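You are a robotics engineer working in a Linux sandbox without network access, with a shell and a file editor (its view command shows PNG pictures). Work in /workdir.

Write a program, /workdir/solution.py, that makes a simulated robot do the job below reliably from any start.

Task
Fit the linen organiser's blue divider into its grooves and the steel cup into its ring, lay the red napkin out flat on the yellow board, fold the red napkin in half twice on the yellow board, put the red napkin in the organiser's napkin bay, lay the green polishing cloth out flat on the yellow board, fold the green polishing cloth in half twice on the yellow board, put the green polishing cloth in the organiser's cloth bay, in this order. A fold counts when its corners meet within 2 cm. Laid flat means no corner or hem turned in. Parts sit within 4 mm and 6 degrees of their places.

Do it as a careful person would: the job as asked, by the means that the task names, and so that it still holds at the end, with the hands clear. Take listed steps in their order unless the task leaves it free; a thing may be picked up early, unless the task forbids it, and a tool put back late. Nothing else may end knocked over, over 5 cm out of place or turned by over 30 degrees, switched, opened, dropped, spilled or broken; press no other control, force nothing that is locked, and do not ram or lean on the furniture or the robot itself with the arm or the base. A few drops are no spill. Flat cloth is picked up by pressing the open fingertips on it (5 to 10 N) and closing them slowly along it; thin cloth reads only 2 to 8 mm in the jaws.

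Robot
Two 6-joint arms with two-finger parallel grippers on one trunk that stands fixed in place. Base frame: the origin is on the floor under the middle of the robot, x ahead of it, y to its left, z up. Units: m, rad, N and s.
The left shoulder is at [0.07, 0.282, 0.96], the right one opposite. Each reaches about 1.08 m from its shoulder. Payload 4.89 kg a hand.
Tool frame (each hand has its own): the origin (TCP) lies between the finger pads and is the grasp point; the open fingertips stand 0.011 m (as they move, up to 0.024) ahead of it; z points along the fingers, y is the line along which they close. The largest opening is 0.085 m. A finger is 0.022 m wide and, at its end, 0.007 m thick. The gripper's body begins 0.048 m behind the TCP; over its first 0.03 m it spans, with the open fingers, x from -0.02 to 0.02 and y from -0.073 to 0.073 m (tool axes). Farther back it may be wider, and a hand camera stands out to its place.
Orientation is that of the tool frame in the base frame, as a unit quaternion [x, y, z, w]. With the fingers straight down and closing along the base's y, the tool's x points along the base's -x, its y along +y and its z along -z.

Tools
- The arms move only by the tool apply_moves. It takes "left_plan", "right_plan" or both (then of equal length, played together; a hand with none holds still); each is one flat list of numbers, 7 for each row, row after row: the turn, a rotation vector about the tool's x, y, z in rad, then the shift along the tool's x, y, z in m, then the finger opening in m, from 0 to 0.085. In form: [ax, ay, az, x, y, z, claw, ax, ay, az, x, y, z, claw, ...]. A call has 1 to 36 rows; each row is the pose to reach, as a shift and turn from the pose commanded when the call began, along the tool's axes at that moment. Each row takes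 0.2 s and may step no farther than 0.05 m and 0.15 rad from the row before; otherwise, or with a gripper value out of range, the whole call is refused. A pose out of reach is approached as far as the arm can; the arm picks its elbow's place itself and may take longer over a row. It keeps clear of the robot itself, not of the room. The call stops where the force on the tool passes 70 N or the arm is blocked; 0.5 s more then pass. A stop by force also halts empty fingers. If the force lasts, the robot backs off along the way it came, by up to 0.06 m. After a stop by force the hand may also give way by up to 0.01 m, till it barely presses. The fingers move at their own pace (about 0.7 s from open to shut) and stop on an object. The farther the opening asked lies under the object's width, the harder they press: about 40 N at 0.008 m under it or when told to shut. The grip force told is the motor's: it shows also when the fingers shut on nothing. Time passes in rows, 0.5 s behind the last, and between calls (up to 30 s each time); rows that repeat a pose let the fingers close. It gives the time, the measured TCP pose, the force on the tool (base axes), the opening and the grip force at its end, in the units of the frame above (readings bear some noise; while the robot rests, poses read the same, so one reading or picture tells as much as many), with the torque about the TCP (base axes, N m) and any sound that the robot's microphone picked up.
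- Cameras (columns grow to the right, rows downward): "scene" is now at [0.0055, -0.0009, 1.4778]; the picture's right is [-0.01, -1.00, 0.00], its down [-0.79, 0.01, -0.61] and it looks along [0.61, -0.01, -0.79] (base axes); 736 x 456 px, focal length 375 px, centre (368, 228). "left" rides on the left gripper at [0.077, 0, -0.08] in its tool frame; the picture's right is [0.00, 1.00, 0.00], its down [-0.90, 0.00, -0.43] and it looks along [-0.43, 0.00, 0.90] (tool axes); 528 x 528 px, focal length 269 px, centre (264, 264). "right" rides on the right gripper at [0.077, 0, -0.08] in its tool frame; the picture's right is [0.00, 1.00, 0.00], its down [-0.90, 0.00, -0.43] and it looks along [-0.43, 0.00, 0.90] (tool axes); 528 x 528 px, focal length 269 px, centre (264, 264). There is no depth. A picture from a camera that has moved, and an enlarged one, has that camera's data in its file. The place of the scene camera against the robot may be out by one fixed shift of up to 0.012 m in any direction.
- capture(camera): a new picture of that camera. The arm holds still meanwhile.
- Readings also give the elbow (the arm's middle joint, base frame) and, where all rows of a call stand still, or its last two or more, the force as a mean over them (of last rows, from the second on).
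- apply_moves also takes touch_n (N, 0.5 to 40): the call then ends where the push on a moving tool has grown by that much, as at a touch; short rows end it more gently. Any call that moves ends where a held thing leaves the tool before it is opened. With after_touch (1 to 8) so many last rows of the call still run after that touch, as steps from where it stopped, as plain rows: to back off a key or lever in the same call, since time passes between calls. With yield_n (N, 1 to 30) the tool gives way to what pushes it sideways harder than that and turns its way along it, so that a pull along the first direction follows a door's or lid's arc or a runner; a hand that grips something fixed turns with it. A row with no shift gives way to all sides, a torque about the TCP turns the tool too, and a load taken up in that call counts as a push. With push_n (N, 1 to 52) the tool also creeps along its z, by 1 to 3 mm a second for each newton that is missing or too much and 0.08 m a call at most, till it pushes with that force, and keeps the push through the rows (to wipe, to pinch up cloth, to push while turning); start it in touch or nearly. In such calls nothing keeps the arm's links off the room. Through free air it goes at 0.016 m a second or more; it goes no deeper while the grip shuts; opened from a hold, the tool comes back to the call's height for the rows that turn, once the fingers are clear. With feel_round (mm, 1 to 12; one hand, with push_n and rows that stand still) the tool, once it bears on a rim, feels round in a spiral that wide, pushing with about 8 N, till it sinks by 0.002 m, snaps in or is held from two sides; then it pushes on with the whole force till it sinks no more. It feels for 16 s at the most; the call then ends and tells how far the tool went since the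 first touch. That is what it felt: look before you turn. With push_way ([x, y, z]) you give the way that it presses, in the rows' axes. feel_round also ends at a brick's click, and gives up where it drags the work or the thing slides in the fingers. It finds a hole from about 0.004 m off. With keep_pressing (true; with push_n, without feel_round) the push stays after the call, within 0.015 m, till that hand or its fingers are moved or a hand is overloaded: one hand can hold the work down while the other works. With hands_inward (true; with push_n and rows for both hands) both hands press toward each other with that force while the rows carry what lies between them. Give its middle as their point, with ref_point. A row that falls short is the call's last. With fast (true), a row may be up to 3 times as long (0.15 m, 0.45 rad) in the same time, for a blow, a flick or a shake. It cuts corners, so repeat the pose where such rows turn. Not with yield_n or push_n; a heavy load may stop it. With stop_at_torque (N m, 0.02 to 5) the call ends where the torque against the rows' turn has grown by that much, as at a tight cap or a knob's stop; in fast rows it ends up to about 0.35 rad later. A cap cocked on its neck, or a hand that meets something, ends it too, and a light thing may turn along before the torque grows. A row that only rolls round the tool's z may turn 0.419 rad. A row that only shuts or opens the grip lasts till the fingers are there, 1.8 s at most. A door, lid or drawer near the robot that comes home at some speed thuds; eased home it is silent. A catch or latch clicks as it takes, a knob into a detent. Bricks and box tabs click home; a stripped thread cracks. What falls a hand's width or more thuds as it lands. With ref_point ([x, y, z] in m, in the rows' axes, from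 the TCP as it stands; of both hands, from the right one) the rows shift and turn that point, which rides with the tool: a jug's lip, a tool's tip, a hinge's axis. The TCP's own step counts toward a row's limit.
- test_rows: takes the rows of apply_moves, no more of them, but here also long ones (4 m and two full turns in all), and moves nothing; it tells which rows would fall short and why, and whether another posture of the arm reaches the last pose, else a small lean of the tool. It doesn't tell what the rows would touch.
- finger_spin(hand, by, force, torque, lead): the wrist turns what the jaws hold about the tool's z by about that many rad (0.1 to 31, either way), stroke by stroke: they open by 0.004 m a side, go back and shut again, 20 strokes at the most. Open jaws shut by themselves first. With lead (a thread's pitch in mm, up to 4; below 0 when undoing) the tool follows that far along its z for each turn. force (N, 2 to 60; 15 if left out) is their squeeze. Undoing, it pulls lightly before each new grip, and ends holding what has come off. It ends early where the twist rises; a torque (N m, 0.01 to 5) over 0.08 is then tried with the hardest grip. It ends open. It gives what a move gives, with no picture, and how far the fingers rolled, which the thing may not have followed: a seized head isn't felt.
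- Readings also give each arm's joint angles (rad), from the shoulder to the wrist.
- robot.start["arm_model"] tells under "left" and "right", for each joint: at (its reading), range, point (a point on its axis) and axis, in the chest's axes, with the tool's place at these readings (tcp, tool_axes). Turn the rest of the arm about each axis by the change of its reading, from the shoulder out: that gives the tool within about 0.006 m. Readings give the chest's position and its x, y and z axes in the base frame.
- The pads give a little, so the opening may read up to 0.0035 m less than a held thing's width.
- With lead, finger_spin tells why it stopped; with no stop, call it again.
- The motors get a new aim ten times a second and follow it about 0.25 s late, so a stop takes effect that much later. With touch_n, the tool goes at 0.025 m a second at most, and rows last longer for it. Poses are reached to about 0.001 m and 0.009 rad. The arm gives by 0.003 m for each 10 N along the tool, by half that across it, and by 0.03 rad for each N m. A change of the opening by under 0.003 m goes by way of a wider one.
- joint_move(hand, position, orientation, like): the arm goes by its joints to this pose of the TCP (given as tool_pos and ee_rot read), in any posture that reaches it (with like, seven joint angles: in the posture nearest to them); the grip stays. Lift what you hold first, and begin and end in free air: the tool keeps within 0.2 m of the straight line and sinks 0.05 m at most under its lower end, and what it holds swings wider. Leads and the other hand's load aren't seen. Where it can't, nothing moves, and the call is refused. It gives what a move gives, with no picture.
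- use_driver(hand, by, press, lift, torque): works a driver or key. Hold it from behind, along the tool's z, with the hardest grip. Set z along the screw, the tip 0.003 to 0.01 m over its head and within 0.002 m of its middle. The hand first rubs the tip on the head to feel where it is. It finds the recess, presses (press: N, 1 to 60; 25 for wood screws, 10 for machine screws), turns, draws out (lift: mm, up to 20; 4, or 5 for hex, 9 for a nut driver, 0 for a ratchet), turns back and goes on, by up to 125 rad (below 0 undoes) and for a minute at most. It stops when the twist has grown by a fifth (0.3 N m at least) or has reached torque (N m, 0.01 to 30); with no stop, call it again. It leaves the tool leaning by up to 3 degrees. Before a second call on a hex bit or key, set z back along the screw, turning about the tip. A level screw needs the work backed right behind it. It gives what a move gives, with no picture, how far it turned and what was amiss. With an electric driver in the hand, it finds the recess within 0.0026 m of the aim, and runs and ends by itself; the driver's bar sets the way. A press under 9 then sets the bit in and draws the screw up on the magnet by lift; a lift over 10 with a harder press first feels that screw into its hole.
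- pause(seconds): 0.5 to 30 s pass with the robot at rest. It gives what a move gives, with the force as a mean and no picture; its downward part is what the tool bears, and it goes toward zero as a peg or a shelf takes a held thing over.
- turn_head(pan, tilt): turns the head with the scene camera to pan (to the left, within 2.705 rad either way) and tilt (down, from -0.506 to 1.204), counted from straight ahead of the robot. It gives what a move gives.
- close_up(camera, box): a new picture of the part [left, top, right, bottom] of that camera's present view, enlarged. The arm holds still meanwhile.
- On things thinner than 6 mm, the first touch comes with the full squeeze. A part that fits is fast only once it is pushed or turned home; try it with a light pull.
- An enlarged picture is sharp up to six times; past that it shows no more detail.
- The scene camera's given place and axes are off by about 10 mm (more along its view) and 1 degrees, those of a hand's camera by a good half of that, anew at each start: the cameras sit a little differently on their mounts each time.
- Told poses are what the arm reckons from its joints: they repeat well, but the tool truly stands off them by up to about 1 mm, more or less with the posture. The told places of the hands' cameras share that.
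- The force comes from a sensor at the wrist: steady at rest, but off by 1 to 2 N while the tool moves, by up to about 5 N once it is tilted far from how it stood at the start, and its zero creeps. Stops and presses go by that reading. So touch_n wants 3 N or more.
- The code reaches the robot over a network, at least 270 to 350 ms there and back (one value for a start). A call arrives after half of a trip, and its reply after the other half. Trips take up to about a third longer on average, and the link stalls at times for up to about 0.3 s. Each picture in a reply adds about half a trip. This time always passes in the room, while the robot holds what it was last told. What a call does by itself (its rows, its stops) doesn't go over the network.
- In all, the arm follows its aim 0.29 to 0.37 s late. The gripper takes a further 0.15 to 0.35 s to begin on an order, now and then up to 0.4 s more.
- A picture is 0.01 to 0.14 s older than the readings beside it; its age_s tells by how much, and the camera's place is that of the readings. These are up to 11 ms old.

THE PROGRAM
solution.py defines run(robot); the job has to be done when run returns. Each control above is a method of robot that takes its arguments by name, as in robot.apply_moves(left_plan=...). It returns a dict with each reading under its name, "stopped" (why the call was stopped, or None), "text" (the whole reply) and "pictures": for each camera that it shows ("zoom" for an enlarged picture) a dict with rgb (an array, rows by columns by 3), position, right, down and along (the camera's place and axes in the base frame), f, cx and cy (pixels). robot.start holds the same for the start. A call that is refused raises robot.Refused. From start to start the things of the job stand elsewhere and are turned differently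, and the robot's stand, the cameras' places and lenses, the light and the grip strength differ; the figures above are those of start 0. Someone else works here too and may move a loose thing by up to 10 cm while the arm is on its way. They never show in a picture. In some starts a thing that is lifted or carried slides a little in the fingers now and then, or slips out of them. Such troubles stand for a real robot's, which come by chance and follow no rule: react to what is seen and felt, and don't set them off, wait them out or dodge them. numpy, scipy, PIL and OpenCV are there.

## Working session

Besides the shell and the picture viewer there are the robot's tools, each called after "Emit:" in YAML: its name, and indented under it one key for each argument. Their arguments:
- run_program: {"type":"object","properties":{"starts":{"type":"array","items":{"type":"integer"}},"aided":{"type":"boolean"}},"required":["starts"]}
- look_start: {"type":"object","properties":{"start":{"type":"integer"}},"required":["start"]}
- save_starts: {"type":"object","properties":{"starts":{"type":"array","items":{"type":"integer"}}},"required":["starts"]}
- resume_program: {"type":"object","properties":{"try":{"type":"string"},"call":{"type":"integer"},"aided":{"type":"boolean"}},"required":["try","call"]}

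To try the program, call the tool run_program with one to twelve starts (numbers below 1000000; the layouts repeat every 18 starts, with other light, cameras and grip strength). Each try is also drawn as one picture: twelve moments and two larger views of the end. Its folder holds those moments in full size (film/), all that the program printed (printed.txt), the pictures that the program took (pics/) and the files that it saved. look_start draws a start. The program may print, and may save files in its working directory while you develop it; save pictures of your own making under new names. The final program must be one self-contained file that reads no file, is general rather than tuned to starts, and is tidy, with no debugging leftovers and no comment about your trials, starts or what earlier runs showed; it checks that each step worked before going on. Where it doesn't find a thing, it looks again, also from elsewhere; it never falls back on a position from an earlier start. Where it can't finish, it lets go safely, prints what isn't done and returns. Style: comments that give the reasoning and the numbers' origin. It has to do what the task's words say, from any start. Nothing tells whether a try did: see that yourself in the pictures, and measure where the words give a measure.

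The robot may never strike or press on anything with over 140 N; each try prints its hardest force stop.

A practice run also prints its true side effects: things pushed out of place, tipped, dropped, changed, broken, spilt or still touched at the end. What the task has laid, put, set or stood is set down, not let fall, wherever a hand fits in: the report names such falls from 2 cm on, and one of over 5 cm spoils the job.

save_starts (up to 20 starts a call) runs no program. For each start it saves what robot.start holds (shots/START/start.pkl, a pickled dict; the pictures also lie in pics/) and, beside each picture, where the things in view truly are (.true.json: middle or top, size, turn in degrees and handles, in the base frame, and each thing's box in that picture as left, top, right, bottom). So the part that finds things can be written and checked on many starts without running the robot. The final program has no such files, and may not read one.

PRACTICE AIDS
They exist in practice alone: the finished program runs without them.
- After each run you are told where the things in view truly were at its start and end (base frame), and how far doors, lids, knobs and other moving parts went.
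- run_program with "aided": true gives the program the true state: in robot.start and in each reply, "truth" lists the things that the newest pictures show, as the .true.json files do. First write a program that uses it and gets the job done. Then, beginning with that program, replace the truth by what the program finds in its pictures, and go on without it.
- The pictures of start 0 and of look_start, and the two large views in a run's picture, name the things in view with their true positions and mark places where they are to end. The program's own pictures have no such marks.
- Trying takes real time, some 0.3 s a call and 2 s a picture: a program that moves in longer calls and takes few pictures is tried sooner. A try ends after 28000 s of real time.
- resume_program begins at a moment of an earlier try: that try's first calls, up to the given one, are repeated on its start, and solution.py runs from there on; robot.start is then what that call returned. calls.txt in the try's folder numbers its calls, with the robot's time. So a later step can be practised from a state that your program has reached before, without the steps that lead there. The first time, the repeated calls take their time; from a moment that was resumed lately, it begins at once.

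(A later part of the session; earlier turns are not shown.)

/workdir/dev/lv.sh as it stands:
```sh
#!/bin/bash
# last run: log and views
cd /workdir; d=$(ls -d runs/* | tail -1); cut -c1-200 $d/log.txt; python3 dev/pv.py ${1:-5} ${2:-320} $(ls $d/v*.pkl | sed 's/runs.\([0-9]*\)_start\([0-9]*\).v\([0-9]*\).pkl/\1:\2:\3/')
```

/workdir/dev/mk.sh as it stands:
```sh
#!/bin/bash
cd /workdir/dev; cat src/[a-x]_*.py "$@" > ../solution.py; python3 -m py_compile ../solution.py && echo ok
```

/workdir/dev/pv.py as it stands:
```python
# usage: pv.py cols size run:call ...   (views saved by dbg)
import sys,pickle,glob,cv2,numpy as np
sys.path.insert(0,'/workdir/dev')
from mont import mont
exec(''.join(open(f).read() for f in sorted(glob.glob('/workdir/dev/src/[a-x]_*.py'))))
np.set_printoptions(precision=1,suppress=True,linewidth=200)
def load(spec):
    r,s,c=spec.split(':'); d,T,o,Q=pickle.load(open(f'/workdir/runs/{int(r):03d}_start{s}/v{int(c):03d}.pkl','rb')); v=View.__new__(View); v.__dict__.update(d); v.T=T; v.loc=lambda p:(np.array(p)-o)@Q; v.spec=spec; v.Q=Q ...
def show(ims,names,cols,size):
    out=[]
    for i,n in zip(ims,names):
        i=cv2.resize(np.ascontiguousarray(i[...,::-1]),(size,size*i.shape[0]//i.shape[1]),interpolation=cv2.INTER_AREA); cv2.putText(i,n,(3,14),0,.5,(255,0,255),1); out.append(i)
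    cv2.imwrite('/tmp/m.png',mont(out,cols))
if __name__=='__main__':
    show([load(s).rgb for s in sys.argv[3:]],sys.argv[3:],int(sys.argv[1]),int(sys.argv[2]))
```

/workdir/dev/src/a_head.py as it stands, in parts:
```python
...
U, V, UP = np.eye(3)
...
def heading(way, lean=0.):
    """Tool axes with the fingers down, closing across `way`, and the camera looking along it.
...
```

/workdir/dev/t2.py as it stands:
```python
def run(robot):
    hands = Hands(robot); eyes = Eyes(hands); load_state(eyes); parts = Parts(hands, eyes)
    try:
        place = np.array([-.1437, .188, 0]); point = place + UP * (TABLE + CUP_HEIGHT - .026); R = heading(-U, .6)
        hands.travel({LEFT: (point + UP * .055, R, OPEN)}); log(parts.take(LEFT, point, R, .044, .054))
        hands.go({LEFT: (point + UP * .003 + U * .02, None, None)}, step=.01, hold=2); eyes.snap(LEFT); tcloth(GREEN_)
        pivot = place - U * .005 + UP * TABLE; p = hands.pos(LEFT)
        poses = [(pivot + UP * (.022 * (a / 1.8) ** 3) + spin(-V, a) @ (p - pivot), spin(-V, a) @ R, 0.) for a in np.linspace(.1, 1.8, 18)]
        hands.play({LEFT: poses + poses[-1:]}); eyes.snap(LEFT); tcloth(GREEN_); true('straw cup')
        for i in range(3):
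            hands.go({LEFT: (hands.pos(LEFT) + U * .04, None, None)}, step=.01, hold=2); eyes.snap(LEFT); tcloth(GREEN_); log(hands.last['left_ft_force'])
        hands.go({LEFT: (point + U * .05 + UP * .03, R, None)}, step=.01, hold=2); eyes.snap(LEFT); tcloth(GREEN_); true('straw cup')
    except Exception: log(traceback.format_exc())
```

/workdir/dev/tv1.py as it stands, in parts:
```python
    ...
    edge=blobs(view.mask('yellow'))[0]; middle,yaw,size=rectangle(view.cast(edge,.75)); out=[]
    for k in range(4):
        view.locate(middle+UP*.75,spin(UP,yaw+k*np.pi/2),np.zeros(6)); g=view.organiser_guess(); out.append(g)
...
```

View /tmp/m.png

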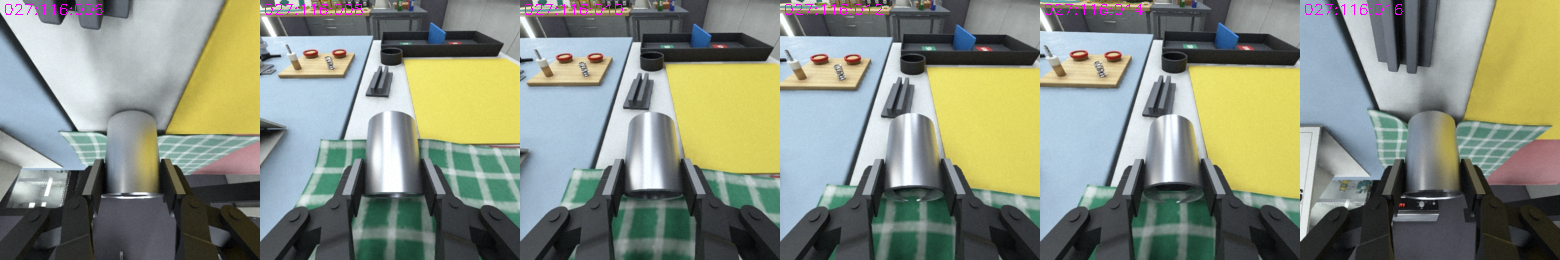

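```bash
cd /workdir; python3 - <<'E'
p='dev/t2.py'; s=open(p).read()
s=s.replace("heading(-U, .6)","heading(-U, .5)").replace("UP * (.022 * (a / 1.8) ** 3)","UP * (.022 * a / 1.4)").replace("np.linspace(.1, 1.8, 18)","np.linspace(.1, 1.4, 14)").replace("range(3)","range(4)").replace("point + U * .05 + UP * .03, R","point + U * .14 + UP * .03, heading(-U, -.2)").replace("U * .04, None","U * .035, None").replace("point + UP * .003 + U * .02","point + UP * .003").replace("pivot = place - U * .005","pivot = place - U * .025")
open(p,'w').write(s)
E
dev/mk.sh dbg.py t2.py
```

```text
ok
```

Emit:
resume_program:
  try: "022_start116"
  call: 61
  aided: true

```text
start 116: the program ran to its end; ended at 160 s after 18 calls; force stops 0; side effects: straw cup is still touched; picture: runs/028_start116/film.png
truly, at the start (base frame, m): divider middle [0.911, 0.092, 0.773], turned -51.0 degrees; straw cup middle [0.788, 0.189, 0.775], turned 136.0 degrees; red napkin middle [0.517, 0.116, 0.74], its own corners [[0.341, 0.119, 0.717], [0.5, -0.06, 0.739], [0.69, 0.106, 0.741], [0.527, 0.288, 0.729]], 100% lying open; yellow board top [0.757, -0.045, 0.744], turned -45.0 degrees; organiser's napkin bay top [0.905, -0.264, 0.745], turned -45.0 degrees; green polishing cloth middle [0.656, 0.266, 0.739], its own corners [[0.473, 0.259, 0.716], [0.647, 0.082, 0.742], [0.837, 0.263, 0.741], [0.666, 0.436, 0.71]], 100% lying open; organiser's cloth bay top [1.028, -0.141, 0.745], turned -45.0 degrees
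truly, at the end (base frame, m): divider middle [0.966, -0.203, 0.772], turned -45.0 degrees; straw cup middle [0.892, 0.085, 0.807], turned 136.0 degrees; red napkin middle [0.516, 0.117, 0.74], its own corners [[0.341, 0.119, 0.717], [0.5, -0.06, 0.739], [0.69, 0.106, 0.741], [0.524, 0.291, 0.734]], 100% lying open; yellow board top [0.757, -0.045, 0.744], turned -45.0 degrees; organiser's napkin bay top [0.905, -0.265, 0.745], turned -45.0 degrees; green polishing cloth middle [0.77, 0.175, 0.755], its own corners [[0.586, 0.198, 0.742], [0.762, 0.007, 0.745], [0.921, 0.114, 0.761], [0.804, 0.344, 0.741]], 90% lying open; organiser's cloth bay top [1.028, -0.142, 0.745], turned -45.0 degrees; divider rest middle [0.911, 0.092, 0.75], turned -51.0 degrees; valve spring middle [1.039, 0.134, 0.763], turned 135.0 degrees; chamber seal middle [1.1, 0.074, 0.761], turned 135.0 degrees; drying board middle [1.1, 0.131, 0.756], turned 45.0 degrees; linen organiser middle [0.946, -0.182, 0.757], turned -45.0 degrees; measure leaflet middle [0.991, 0.494, 0.873], turned 45.0 degrees
```

```bash
/workdir/dev/lv.sh 7 230
```

```text
True
     TRUE  gre -416,16,-28 -168,13,-2 -161,276,-3 -404,278,-34 top 4 open 1.0 | 01,23: 250 245 03,12: 262 262 02,13: 365 356
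     TRUE  gre -416,16,-28 -168,15,-2 -166,272,18 -404,278,-34 top 31 open 0.97 | 01,23: 250 244 03,12: 262 258 02,13: 361 355
     TRUE straw cup [-200.3,187.4,50.1] yaw 2.8 tilt 80
     TRUE  gre -416,16,-28 -168,15,-1 -163,271,16 -405,278,-33 top 36 open 0.97 | 01,23: 250 247 03,12: 263 257 02,13: 362 356
[-0.7, 0.2, 0.8]
     TRUE  gre -418,18,-23 -165,17,-2 -153,261,-2 -406,276,-26 top 41 open 0.97 | 01,23: 254 254 03,12: 259 244 02,13: 360 355
[-0.5, -0.1, 0.2]
     TRUE  gre -400,35,-1 -141,18,1 -112,260,-1 -369,297,-7 top 41 open 1.0 | 01,23: 260 260 03,12: 264 243 02,13: 366 361
[-0.8, 0.2, 0.2]
     TRUE  gre -370,44,-2 -110,17,1 -75,260,0 -332,304,-3 top 41 open 1.0 | 01,23: 261 260 03,12: 263 245 02,13: 366 362
[-1.0, -0.3, 0.5]
     TRUE  gre -293,53,-2 -34,41,1 3,229,17 -242,310,-3 top 81 open 0.9 | 01,23: 260 259 03,12: 262 192 02,13: 346 340
     TRUE straw cup [3.3,188.3,63.1] yaw 0.8 tilt 40
```

View /tmp/m.png

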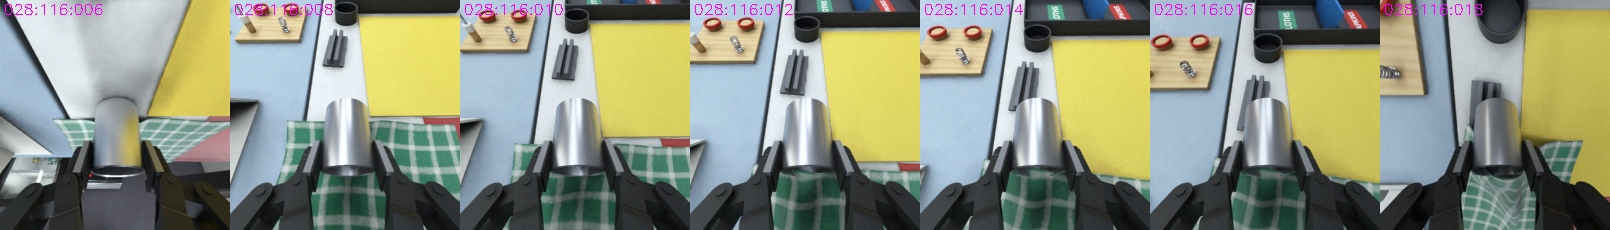

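```bash
cd /workdir; ls; ls dev dev/src runs | head -120
```

```text
__pycache__
dev
pics
runs
shots
solution.py
start0
dev:
cal0.py
cal1.py
cal2.py
colours.py
crop.py
dbg.py
e1.py
e10.py
e11.py
e12.py
e2.py
e3.py
e4.py
e5.py
e6.py
e7.py
e8.py
e9.py
kin.py
last.sh
lib0.py
lib1.py
lv.sh
mk.sh
mont.py
pv.py
queue
src
state
t1.py
t2.py
tab.py
tv1.py
tv2.py
use.sh

dev/src:
a_head.py
b_motion.py
c_vision.py
d_eyes.py
e_parts.py

runs:
002_start3
003_start3
004_start13
004_start31
004_start49
005_start13
005_start31
005_start49
006_start13
006_start14
006_start31
006_start32
007_start11
007_start29
007_start47
008_start11
008_start29
008_start47
008_start65
009_start13
010_start13
011_start13
012_start13
013_start13
014_start13
015_start13
016_start13
017_start13
018_start13
019_start13
020_start13
021_start10
021_start14
021_start16
021_start23
021_start26
021_start4
022_start100
022_start101
022_start102
022_start103
022_start104
022_start116
023_start116
025_start116
026_start116
027_start116
028_start116
```

```bash
cd /workdir/dev; cat src/a_head.py src/b_motion.py
```

```text
"""Stock the linen organiser: fit the divider and the cup, then fold and stow both cloths.

All places are in the board frame. Its origin is the middle of the yellow board's top, u points to
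the organiser, v runs from the napkin bay to the cloth bay, and z is up. A hand's pose is the point
where its shut fingertips meet, with the tool's axes as the columns of a matrix.
"""
import cv2
import numpy as np
from scipy.spatial.transform import Rotation

U, V, UP = np.eye(3)
LEFT, RIGHT = 'left', 'right'
HANDS = (LEFT, RIGHT)

# The things' own measures (m).
BOARD = np.array([.152, .147])      # half sizes
TABLE = -.004                       # the board is 4 mm thick
LABEL = np.array([.060, .022])      # half sizes of the label on each bay's floor
DIVIDER = np.array([.0825, .0025, .0275])   # half sizes
DIVIDER_FOOT = .002                 # its lower edge while it stands in its rest
CUP_RADIUS, CUP_HEIGHT = .025, .070
# The organiser, measured from the middle between its grooves.
FLOOR, WALL, RING_TOP = .001, .031, .024
LABELS = {'red': -.090 * V, 'green': .090 * V}
BAYS = {'red': -.087 * V, 'green': .087 * V}
RING = np.array([-.1172, .1440, 0])

# The gripper (m).
OPEN = .085
TIP = .024                          # the shut fingertips, ahead of the TCP
CAMERA = np.array([.077, 0, -.080 - TIP])   # the hand camera, from the shut fingertips
WRIST = .266                        # the wrist, behind the shut fingertips


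class Unfinished(Exception):
    """A step could not be done, in spite of its retries."""


def unit(v):
    return np.asarray(v, float) / np.linalg.norm(v)


def flat(p):
    return np.array([p[0], p[1], 0.])


def spin(axis, angle):
    return Rotation.from_rotvec(unit(axis) * angle).as_matrix()


def bearing(v):
    return float(np.arctan2(v[1], v[0]))


def wrap(angle, period=2 * np.pi):
    return (angle + period / 2) % period - period / 2


def heading(way, lean=0.):
    """Tool axes with the fingers down, closing across `way`, and the camera looking along it.

    A positive lean swings the fingers toward `way`.
    """
    x = -unit(flat(way))
    return np.column_stack([x, np.cross(-UP, x), -UP]) @ spin(-V, lean)


def fit(residuals, guess, spread, gates):
    """Gauss-Newton fit that trusts `guess` within `spread` and ignores residuals over each gate."""
    guess, spread = np.array(guess, float), np.array(spread, float)
    x = guess.copy()
    for gate in gates:
        r = residuals(x)
        slopes = np.column_stack([(residuals(x + step * 1e-3) - r) * 1e3 for step in np.diag(spread)])
        weights = np.clip(1 - (r / gate) ** 2, 0, 1) ** 2 / gate ** 2
        x = x - spread * np.linalg.solve(slopes.T @ (slopes * weights[:, None]) + np.eye(len(x)),
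                                         slopes.T @ (weights * r) + (x - guess) / spread)
    return x


# ---------------------------------------------------------------- moving

class Arm:
    """One arm's kinematics in the base frame, from the model that the robot gives at the start."""

    def __init__(self, model, chest, chest_axes):
        live = [i for i, axis in enumerate(model['axis']) if np.any(axis)]
        self.rest = np.array(model['at'])[live]
        self.limits = np.array(model['range'])[live]
        self.points = np.array(model['point'])[live] @ chest_axes + chest
        self.axes = np.array([unit(model['axis'][i]) for i in live]) @ chest_axes
        self.tcp = np.array(model['tcp']) @ chest_axes + chest
        self.tool = (np.array(model['tool_axes']) @ chest_axes).T

    def forward(self, angles):
        R, shift, points, axes = np.eye(3), np.zeros(3), [], []
        turns = Rotation.from_rotvec(self.axes * (angles - self.rest)[:, None]).as_matrix()
        for turn, point, axis in zip(turns, self.points, self.axes):
            points.append(R @ point + shift)
            axes.append(R @ axis)
            shift = shift + R @ (point - turn @ point)
            R = R @ turn
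        return R @ self.tcp + shift, R @ self.tool, np.array(points), np.array(axes)

    def reaches(self, tcp, R):
        """Whether the pose has a posture with the elbow still bent and no joint at its stop."""
        angles = self.rest.copy()
        for _ in range(30):
            at, turned, points, axes = self.forward(angles)
            error = np.r_[tcp - at, Rotation.from_matrix(R @ turned.T).as_rotvec() * .3]
            if np.linalg.norm(error) < 3e-4:
                angles[5] = wrap(angles[5])
                slack = min((angles - self.limits[:, 0]).min(), (self.limits[:, 1] - angles).min())
                return angles[2] > .25 and slack > .05
            J = np.c_[np.cross(axes, at - points), axes * .3].T
            step = J.T @ np.linalg.solve(J @ J.T + 1e-4 * np.eye(6), error)
            angles += step * min(1, .5 / np.abs(step).max())
            angles[2] = max(angles[2], .02)
        return False


class Hands:
    """Both arms, moved in the board frame. A goal is (point, axes, opening); None keeps a part."""

    PARKS = {LEFT: (np.array([-.27, .15, .19]), heading(U)), RIGHT: (np.array([.08, -.30, .19]), heading(V))}
    CLEAR = .10     # fingertips this high pass over everything on the work table

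    def __init__(self, robot):
        self.robot = robot
        self.last = dict(robot.start)
        self.origin, self.axes = np.zeros(3), np.eye(3)
        chest = np.array(self.last['chest position']), np.array(self.last['chest axes'])
        self.arms = {hand: Arm(self.last['arm_model'][hand], *chest) for hand in HANDS}
        self.claw = {hand: min(OPEN, self.gap(hand)) for hand in HANDS}

    def call(self, control, **arguments):
        reply = getattr(self.robot, control)(**arguments)
        self.last.update(reply)
        return reply

    def local(self, point):
        return (np.array(point) - self.origin) @ self.axes

    def rot(self, hand):
        return self.axes.T @ Rotation.from_quat(self.last[hand + '_ee_rot']).as_matrix()

    def pos(self, hand):
        return self.local(self.last[hand + '_tool_pos']) + self.rot(hand)[:, 2] * TIP

    def gap(self, hand):
        return self.last[hand + '_finger_gap']

    def reaches(self, hand, point, R):
        return self.arms[hand].reaches(self.origin + self.axes @ (point - R[:, 2] * TIP), self.axes @ R)

    def outward(self, hand, point):
        """The level way from the arm's first joint to the point."""
        return flat(point - self.local(self.arms[hand].points[0]))

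    def down(self, hand):
        """Straight down, in the hand's axes."""
        return [float(x) for x in -self.rot(hand)[2]]

    def play(self, paths, **options):
        """Run each hand's list of goals as rows. Returns why it stopped early, or None."""
        count = max(map(len, paths.values()))
        for first in range(0, count, 36):
            plans = {}
            for hand, path in paths.items():
                R0 = self.rot(hand)
                tcp = self.pos(hand) - R0[:, 2] * TIP
                rows = []
                for point, R, claw in (path + path[-1:] * (count - len(path)))[first:first + 36]:
                    rows += [*Rotation.from_matrix(R0.T @ R).as_rotvec(), *(point - R[:, 2] * TIP - tcp) @ R0, claw]
                    self.claw[hand] = claw
                plans[hand + '_plan'] = [float(x) for x in rows]
            stopped = self.call('apply_moves', **plans, **options)['stopped']
            if stopped:
                return stopped
        return None

    def split(self, hand, point, R):
        """The tool's axes as a heading angle and a tilt vector.

        The wrist cannot roll through the heading that faces the arm's own base, so the angle is
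        counted from the opposite one. The wrist stands 0.127 m beside the plane of the arm.
        """
        hinge = np.cross(-UP, R[:, 2])
        sine = np.linalg.norm(hinge)
        tilt = hinge / max(sine, 1e-9) * np.arctan2(sine, -R[2, 2])
        way = -(Rotation.from_rotvec(-tilt).as_matrix() @ R)[:, 0]
        out = self.outward(hand, point - R[:, 2] * WRIST)
        middle = bearing(out) + (1 if hand == LEFT else -1) * np.arcsin(.127 / np.linalg.norm(out))
        return np.r_[middle + wrap(bearing(way) - middle), tilt]

    def go(self, goals, step=.04, turn=.13, hold=0, **options):
        """Move the hands together along straight lines through their goals, then hold for some rows."""
        goals = {hand: goal if isinstance(goal, list) else [goal] for hand, goal in goals.items()}
        paths = {hand: [(self.pos(hand), self.rot(hand), self.claw[hand])] for hand in goals}
        for leg in range(max(map(len, goals.values()))):
            legs, rows = {}, 1
            for hand, goal in goals.items():
                a = paths[hand][-1]
                b = [old if new is None else new for old, new in zip(a, goal[min(leg, len(goal) - 1)])]
                start = self.split(hand, *a[:2])
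                change = self.split(hand, *b[:2]) - start
                angle = np.linalg.norm(change)
                rows = max(rows, (np.linalg.norm(b[0] - a[0]) + TIP * angle) / step, angle / turn)
                legs[hand] = a[0], b[0] - a[0], start, change, b[2]
            rows = int(np.ceil(rows))
            for hand, (point, shift, start, change, claw) in legs.items():
                for part in np.arange(1, rows + 1) / rows:
                    angle, *tilt = start + change * part
                    R = Rotation.from_rotvec(tilt).as_matrix() @ heading([np.cos(angle), np.sin(angle)])
                    paths[hand].append((point + shift * part, R, claw))
        return self.play({hand: path[1:] + path[-1:] * hold for hand, path in paths.items()}, **options)

    def travel(self, goals, hold=1):
        """Go up, across and down to each hand's goal."""
        def raised(point):
            return flat(point) + UP * max(point[2], self.CLEAR)
        stopped = self.go({hand: [(raised(self.pos(hand)), None, None), (raised(point), R, claw), (point, R, claw)]
                           for hand, (point, R, claw) in goals.items()}, step=.045, hold=hold)
        if stopped and 'left the tool' not in stopped:
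            raise Unfinished('an arm was stopped on its way: ' + stopped)

    def park(self, *hands):
        away = [hand for hand in hands if np.linalg.norm(self.pos(hand) - self.PARKS[hand][0]) > .02]
        if away:
            self.travel({hand: (*self.PARKS[hand], OPEN) for hand in away}, hold=0)

    def grip(self, claw, *hands):
        self.claw.update({hand: claw for hand in hands})
        self.call('apply_moves', **{hand + '_plan': [0.] * 6 + [float(claw)] for hand in hands})

    def press(self, hand, force, rows, **options):
        """Creep straight down until the hand pushes with this force."""
        return self.play({hand: [(self.pos(hand), self.rot(hand), self.claw[hand])] * rows},
                         push_n=force, push_way=self.down(hand), **options)
```

```bash
cd /workdir/dev; cat src/c_vision.py
```

```text
# ---------------------------------------------------------------- seeing

# Hue range (degrees) and least saturation; wide enough for the cameras' colour casts.
# The blue limit leaves out the pale blue of the next table.
COLOURS = {'yellow': (40, 72, .24), 'red': (-20, 16, .42), 'green': (110, 180, .20), 'blue': (195, 230, .42)}


def disc(radius):
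    return cv2.getStructuringElement(cv2.MORPH_ELLIPSE, (2 * radius + 1,) * 2)


def blobs(mask):
    """The outer contours in a mask, largest first."""
    found = cv2.findContours(mask.astype(np.uint8), cv2.RETR_EXTERNAL, cv2.CHAIN_APPROX_NONE)[0]
    return sorted((contour[:, 0] for contour in found), key=cv2.contourArea, reverse=True)


def rectangle(points):
    """Middle, angle of the long side and (long, short) sizes of the least rectangle round the points."""
    middle, size, angle = cv2.minAreaRect(np.float32(points)[:, :2] * 1000)
    angle = np.radians(angle) + (np.pi / 2 if size[1] > size[0] else 0)
    return flat(middle) / 1000, wrap(angle, np.pi), np.sort(size)[::-1] / 1000


class View:
    """A picture with its camera, which `locate` sets in the board frame."""

    def __init__(self, camera, picture):
        self.camera, self.rgb, self.f = camera, picture['rgb'], picture['f']
        self.centre = np.array([picture['cx'], picture['cy']]) - .5
        self.told = np.array(picture['position']), np.column_stack([picture[k] for k in ('right', 'down', 'along')])
        self.outlines = {}

    def locate(self, origin, axes, mount):
        """`mount` is how the camera truly sits against its told place: a shift and a turn."""
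        place, R = self.told
        self.place = (place + R @ mount[:3] - origin) @ axes
        self.R = axes.T @ R @ Rotation.from_rotvec(mount[3:]).as_matrix()
        return self

    def pixels(self, points):
        seen = (points - self.place) @ self.R
        return self.centre + self.f * seen[..., :2] / np.maximum(seen[..., 2:], 1e-3)

    def cast(self, pixels, z):
        """Where the pixels' rays meet the level plane at this height."""
        rays = np.c_[(pixels - self.centre) / self.f, np.ones(len(pixels))] @ self.R.T
        return self.place + rays * ((z - self.place[2]) / np.minimum(rays[:, 2:], -1e-3))

    def plan(self, image, z, middle, half, step):
        """The image as seen straight down on a level plane; columns follow u and rows follow v."""
        u, v = np.meshgrid(*(m + np.arange(-half, half + step / 2, step) for m in middle[:2]))
        where = self.pixels(np.dstack([u, v, np.full_like(u, z)])).astype(np.float32)
        return cv2.remap(np.float32(image), where[..., 0], where[..., 1], cv2.INTER_LINEAR)

    def mask(self, colour):
        low, high, least = COLOURS[colour]
        smooth = cv2.GaussianBlur(np.float32(self.rgb) / 255, (0, 0), .8)
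        hue, saturation, value = np.moveaxis(cv2.cvtColor(smooth, cv2.COLOR_RGB2HSV), -1, 0)
        return ((hue - low) % 360 < high - low) & (saturation > least) & (value > .15)

    def outline(self, colour):
        """Points where the colour falls to half its strength, to a quarter of a pixel."""
        if colour not in self.outlines:
            r, g, b = np.moveaxis(cv2.GaussianBlur(np.float32(self.rgb), (0, 0), .7), -1, 0)
            strength = {'yellow': g - b, 'red': r - g, 'green': g - r}[colour]
            inner = cv2.erode(np.float32(self.mask(colour)), disc(1))
            level = cv2.blur(strength * inner, (21, 21)) / np.maximum(cv2.blur(inner, (21, 21)), 1e-3)
            share = cv2.resize(np.where(level > 5, strength / np.maximum(level, 5), 0), None, fx=4, fy=4)
            edges = [(edge[::16] - 1.5) / 4 for edge in blobs(share > .5) if cv2.contourArea(edge) > 2000]
            self.outlines[colour] = self.within(np.vstack(edges + [np.zeros((0, 2))]))
        return self.outlines[colour]

    def within(self, pixels):
        return pixels[((pixels > 3) & (pixels < np.array(self.rgb.shape[1::-1]) - 4)).all(1)]

    def outside(self, colour, z, middle, yaw, half):
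        """The colour's outline on a plane, and how many pixels it lies outside a rectangle there."""
        points = self.cast(self.outline(colour), z)
        beyond = (np.abs(((points - middle) @ spin(UP, yaw))[:, :2]) - half).max(1)
        return points, beyond * self.f / np.linalg.norm(points - self.place, axis=1)

    def board_errors(self):
        """The cloths hide the board's -u edge, so that one is left out."""
        points, errors = self.outside('yellow', 0, 0, 0, BOARD)
        return np.where(points[:, 0] > -.09, errors, 1e3)

    def label_errors(self, organiser):
        middle, yaw = flat(organiser), organiser[2]
        return np.concatenate([self.outside(colour, FLOOR, middle + spin(UP, yaw) @ place, yaw, LABEL)[1]
                               for colour, place in LABELS.items()])

    def organiser_guess(self):
        """The organiser's (u, v, yaw) from a patch of the size of one of its labels, or None."""
        for colour, place in LABELS.items():
            for edge in blobs(cv2.morphologyEx(np.uint8(self.mask(colour)), cv2.MORPH_CLOSE, disc(2)))[:8]:
                middle, yaw, size = rectangle(self.cast(edge, FLOOR))
                if np.abs(size / LABEL / 2 - 1).max() < .17 and middle[0] > BOARD[0] and abs(yaw) < .7:
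                    return np.r_[(middle - spin(UP, yaw) @ place)[:2], yaw]
        return None

    def divider_errors(self, edge, middle, R):
        """How many pixels each edge point lies outside the outline of a divider in this pose."""
        signs = np.array([(a, b, c) for a in (-1, 1) for b in (-1, 1) for c in (-1, 1)])
        corners = self.pixels(middle + (signs * DIVIDER) @ R.T)
        hull = corners[cv2.convexHull(np.float32(corners), returnPoints=False)[:, 0]]
        sides = np.roll(hull, -1, 0) - hull
        normals = sides[:, ::-1] * [1, -1] / np.linalg.norm(sides, axis=1)[:, None]
        return (edge @ normals.T - (hull * normals).sum(1)).max(1)

    def divider_edge(self):
        pieces = [edge for edge in blobs(self.mask('blue')) if len(edge) > 60]
        return self.within(np.vstack(pieces + [np.zeros((0, 2))]))[::2]

    def upright_divider(self, foot):
        """The (u, v, yaw) of the divider, standing with its lower edge at this height, or None."""
        edge, best = self.divider_edge(), (0, None)

        def errors(x):
            return self.divider_errors(edge, flat(x) + UP * (foot + DIVIDER[2]), spin(UP, x[2]))
        for piece in blobs(self.mask('blue'))[:3]:
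            top = self.cast(piece, foot + 2 * DIVIDER[2])
            middle, yaw, size = rectangle(top)
            if not .09 < size[0] < .22:
                continue
            # Cast on the plane of the top edge, the side face falls toward the camera.
            away = spin(UP, yaw) @ V
            away *= np.sign(away @ (middle - self.place))
            middle = middle + away * (size[1] / 2 - DIVIDER[1])
            pose = fit(errors, [*middle[:2], yaw], [.03, .03, .2], (30, 20, 12, 8, 5, 3, 3, 3))
            best = max(best, ((np.abs(errors(pose)) < 2).sum() * 2 / len(piece), pose), key=lambda b: b[0])
        return best[1] if best[0] > .45 else None

    def divider_ends(self, pose, foot):
        """Where the divider's top edge ends, along its length from `pose`; nan for an end out of view."""
        turn, along = spin(UP, pose[2]), np.arange(-.11, .11, .0002)
        line = flat(pose) + UP * (foot + 2 * DIVIDER[2]) + np.outer(along, turn @ U)
        where = np.float32([self.pixels(line + turn @ V * side) for side in (-.001, 0, .001)])
        blue = cv2.remap(np.float32(self.rgb[..., 2]) - self.rgb[..., 0], where[..., 0], where[..., 1],
                         cv2.INTER_LINEAR, borderValue=np.nan).mean(0)
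        ends = []
        for order in (slice(None), slice(None, None, -1)):
            strength = np.nan_to_num(blue[order])
            near = np.argmax(strength > 45)
            # Half way between the ground and the edge's own blue, 2 to 5 mm inside.
            level = (strength[near + 10:near + 25].mean() + strength[max(near - 20, 0)]) / 2 if near < 600 else np.inf
            first = np.argmax(strength > level)
            ends.append(along[order][first] if first > 10 and np.isfinite(blue[order][first - 10]) else np.nan)
        return np.array(ends)

    def rim_scores(self, z, middle, half, step):
        """For each place in a square, the share of a circle of the cup's size that shows as an edge."""
        margin = int(round(CUP_RADIUS / step)) + 4
        image = cv2.GaussianBlur(self.plan(np.sqrt(self.rgb / 255), z, middle, half + margin * step, step), (0, 0), .8)
        gu, gv = (cv2.Sobel(image, cv2.CV_32F, *order, scale=1 / 8) for order in ((1, 0), (0, 1)))
        # Edge directions as doubled angles: the steel is lighter than its ground here, darker there.
        cosine, sine, power = (gu * gu - gv * gv).sum(2), (2 * gu * gv).sum(2), (gu * gu + gv * gv).sum(2)
        power += (12 * step) ** 2 * 3
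        u, v = np.meshgrid(*[np.arange(-margin, margin + 1) * step] * 2)
        ring = np.exp(-((np.hypot(u, v) - CUP_RADIUS + .0005) / .0012) ** 2)
        angle = 2 * np.arctan2(v, u)
        scores = sum(cv2.filter2D(part / power, -1, np.float32(ring * wave(angle) / ring.sum()))
                     for part, wave in ((cosine, np.cos), (sine, np.sin)))
        return scores[margin:-margin, margin:-margin]


def cup_rim(views, z, middle, half, step=.001):
    """The best place for the cup's rim at this height in a square, and its score from 0 to 1."""
    scores = np.mean([view.rim_scores(z, middle, half, step) for view in views], 0)
    row, column = np.unravel_index(scores.argmax(), scores.shape)
    return flat(middle) + flat(np.array([column, row]) * step - half), scores.max()
```

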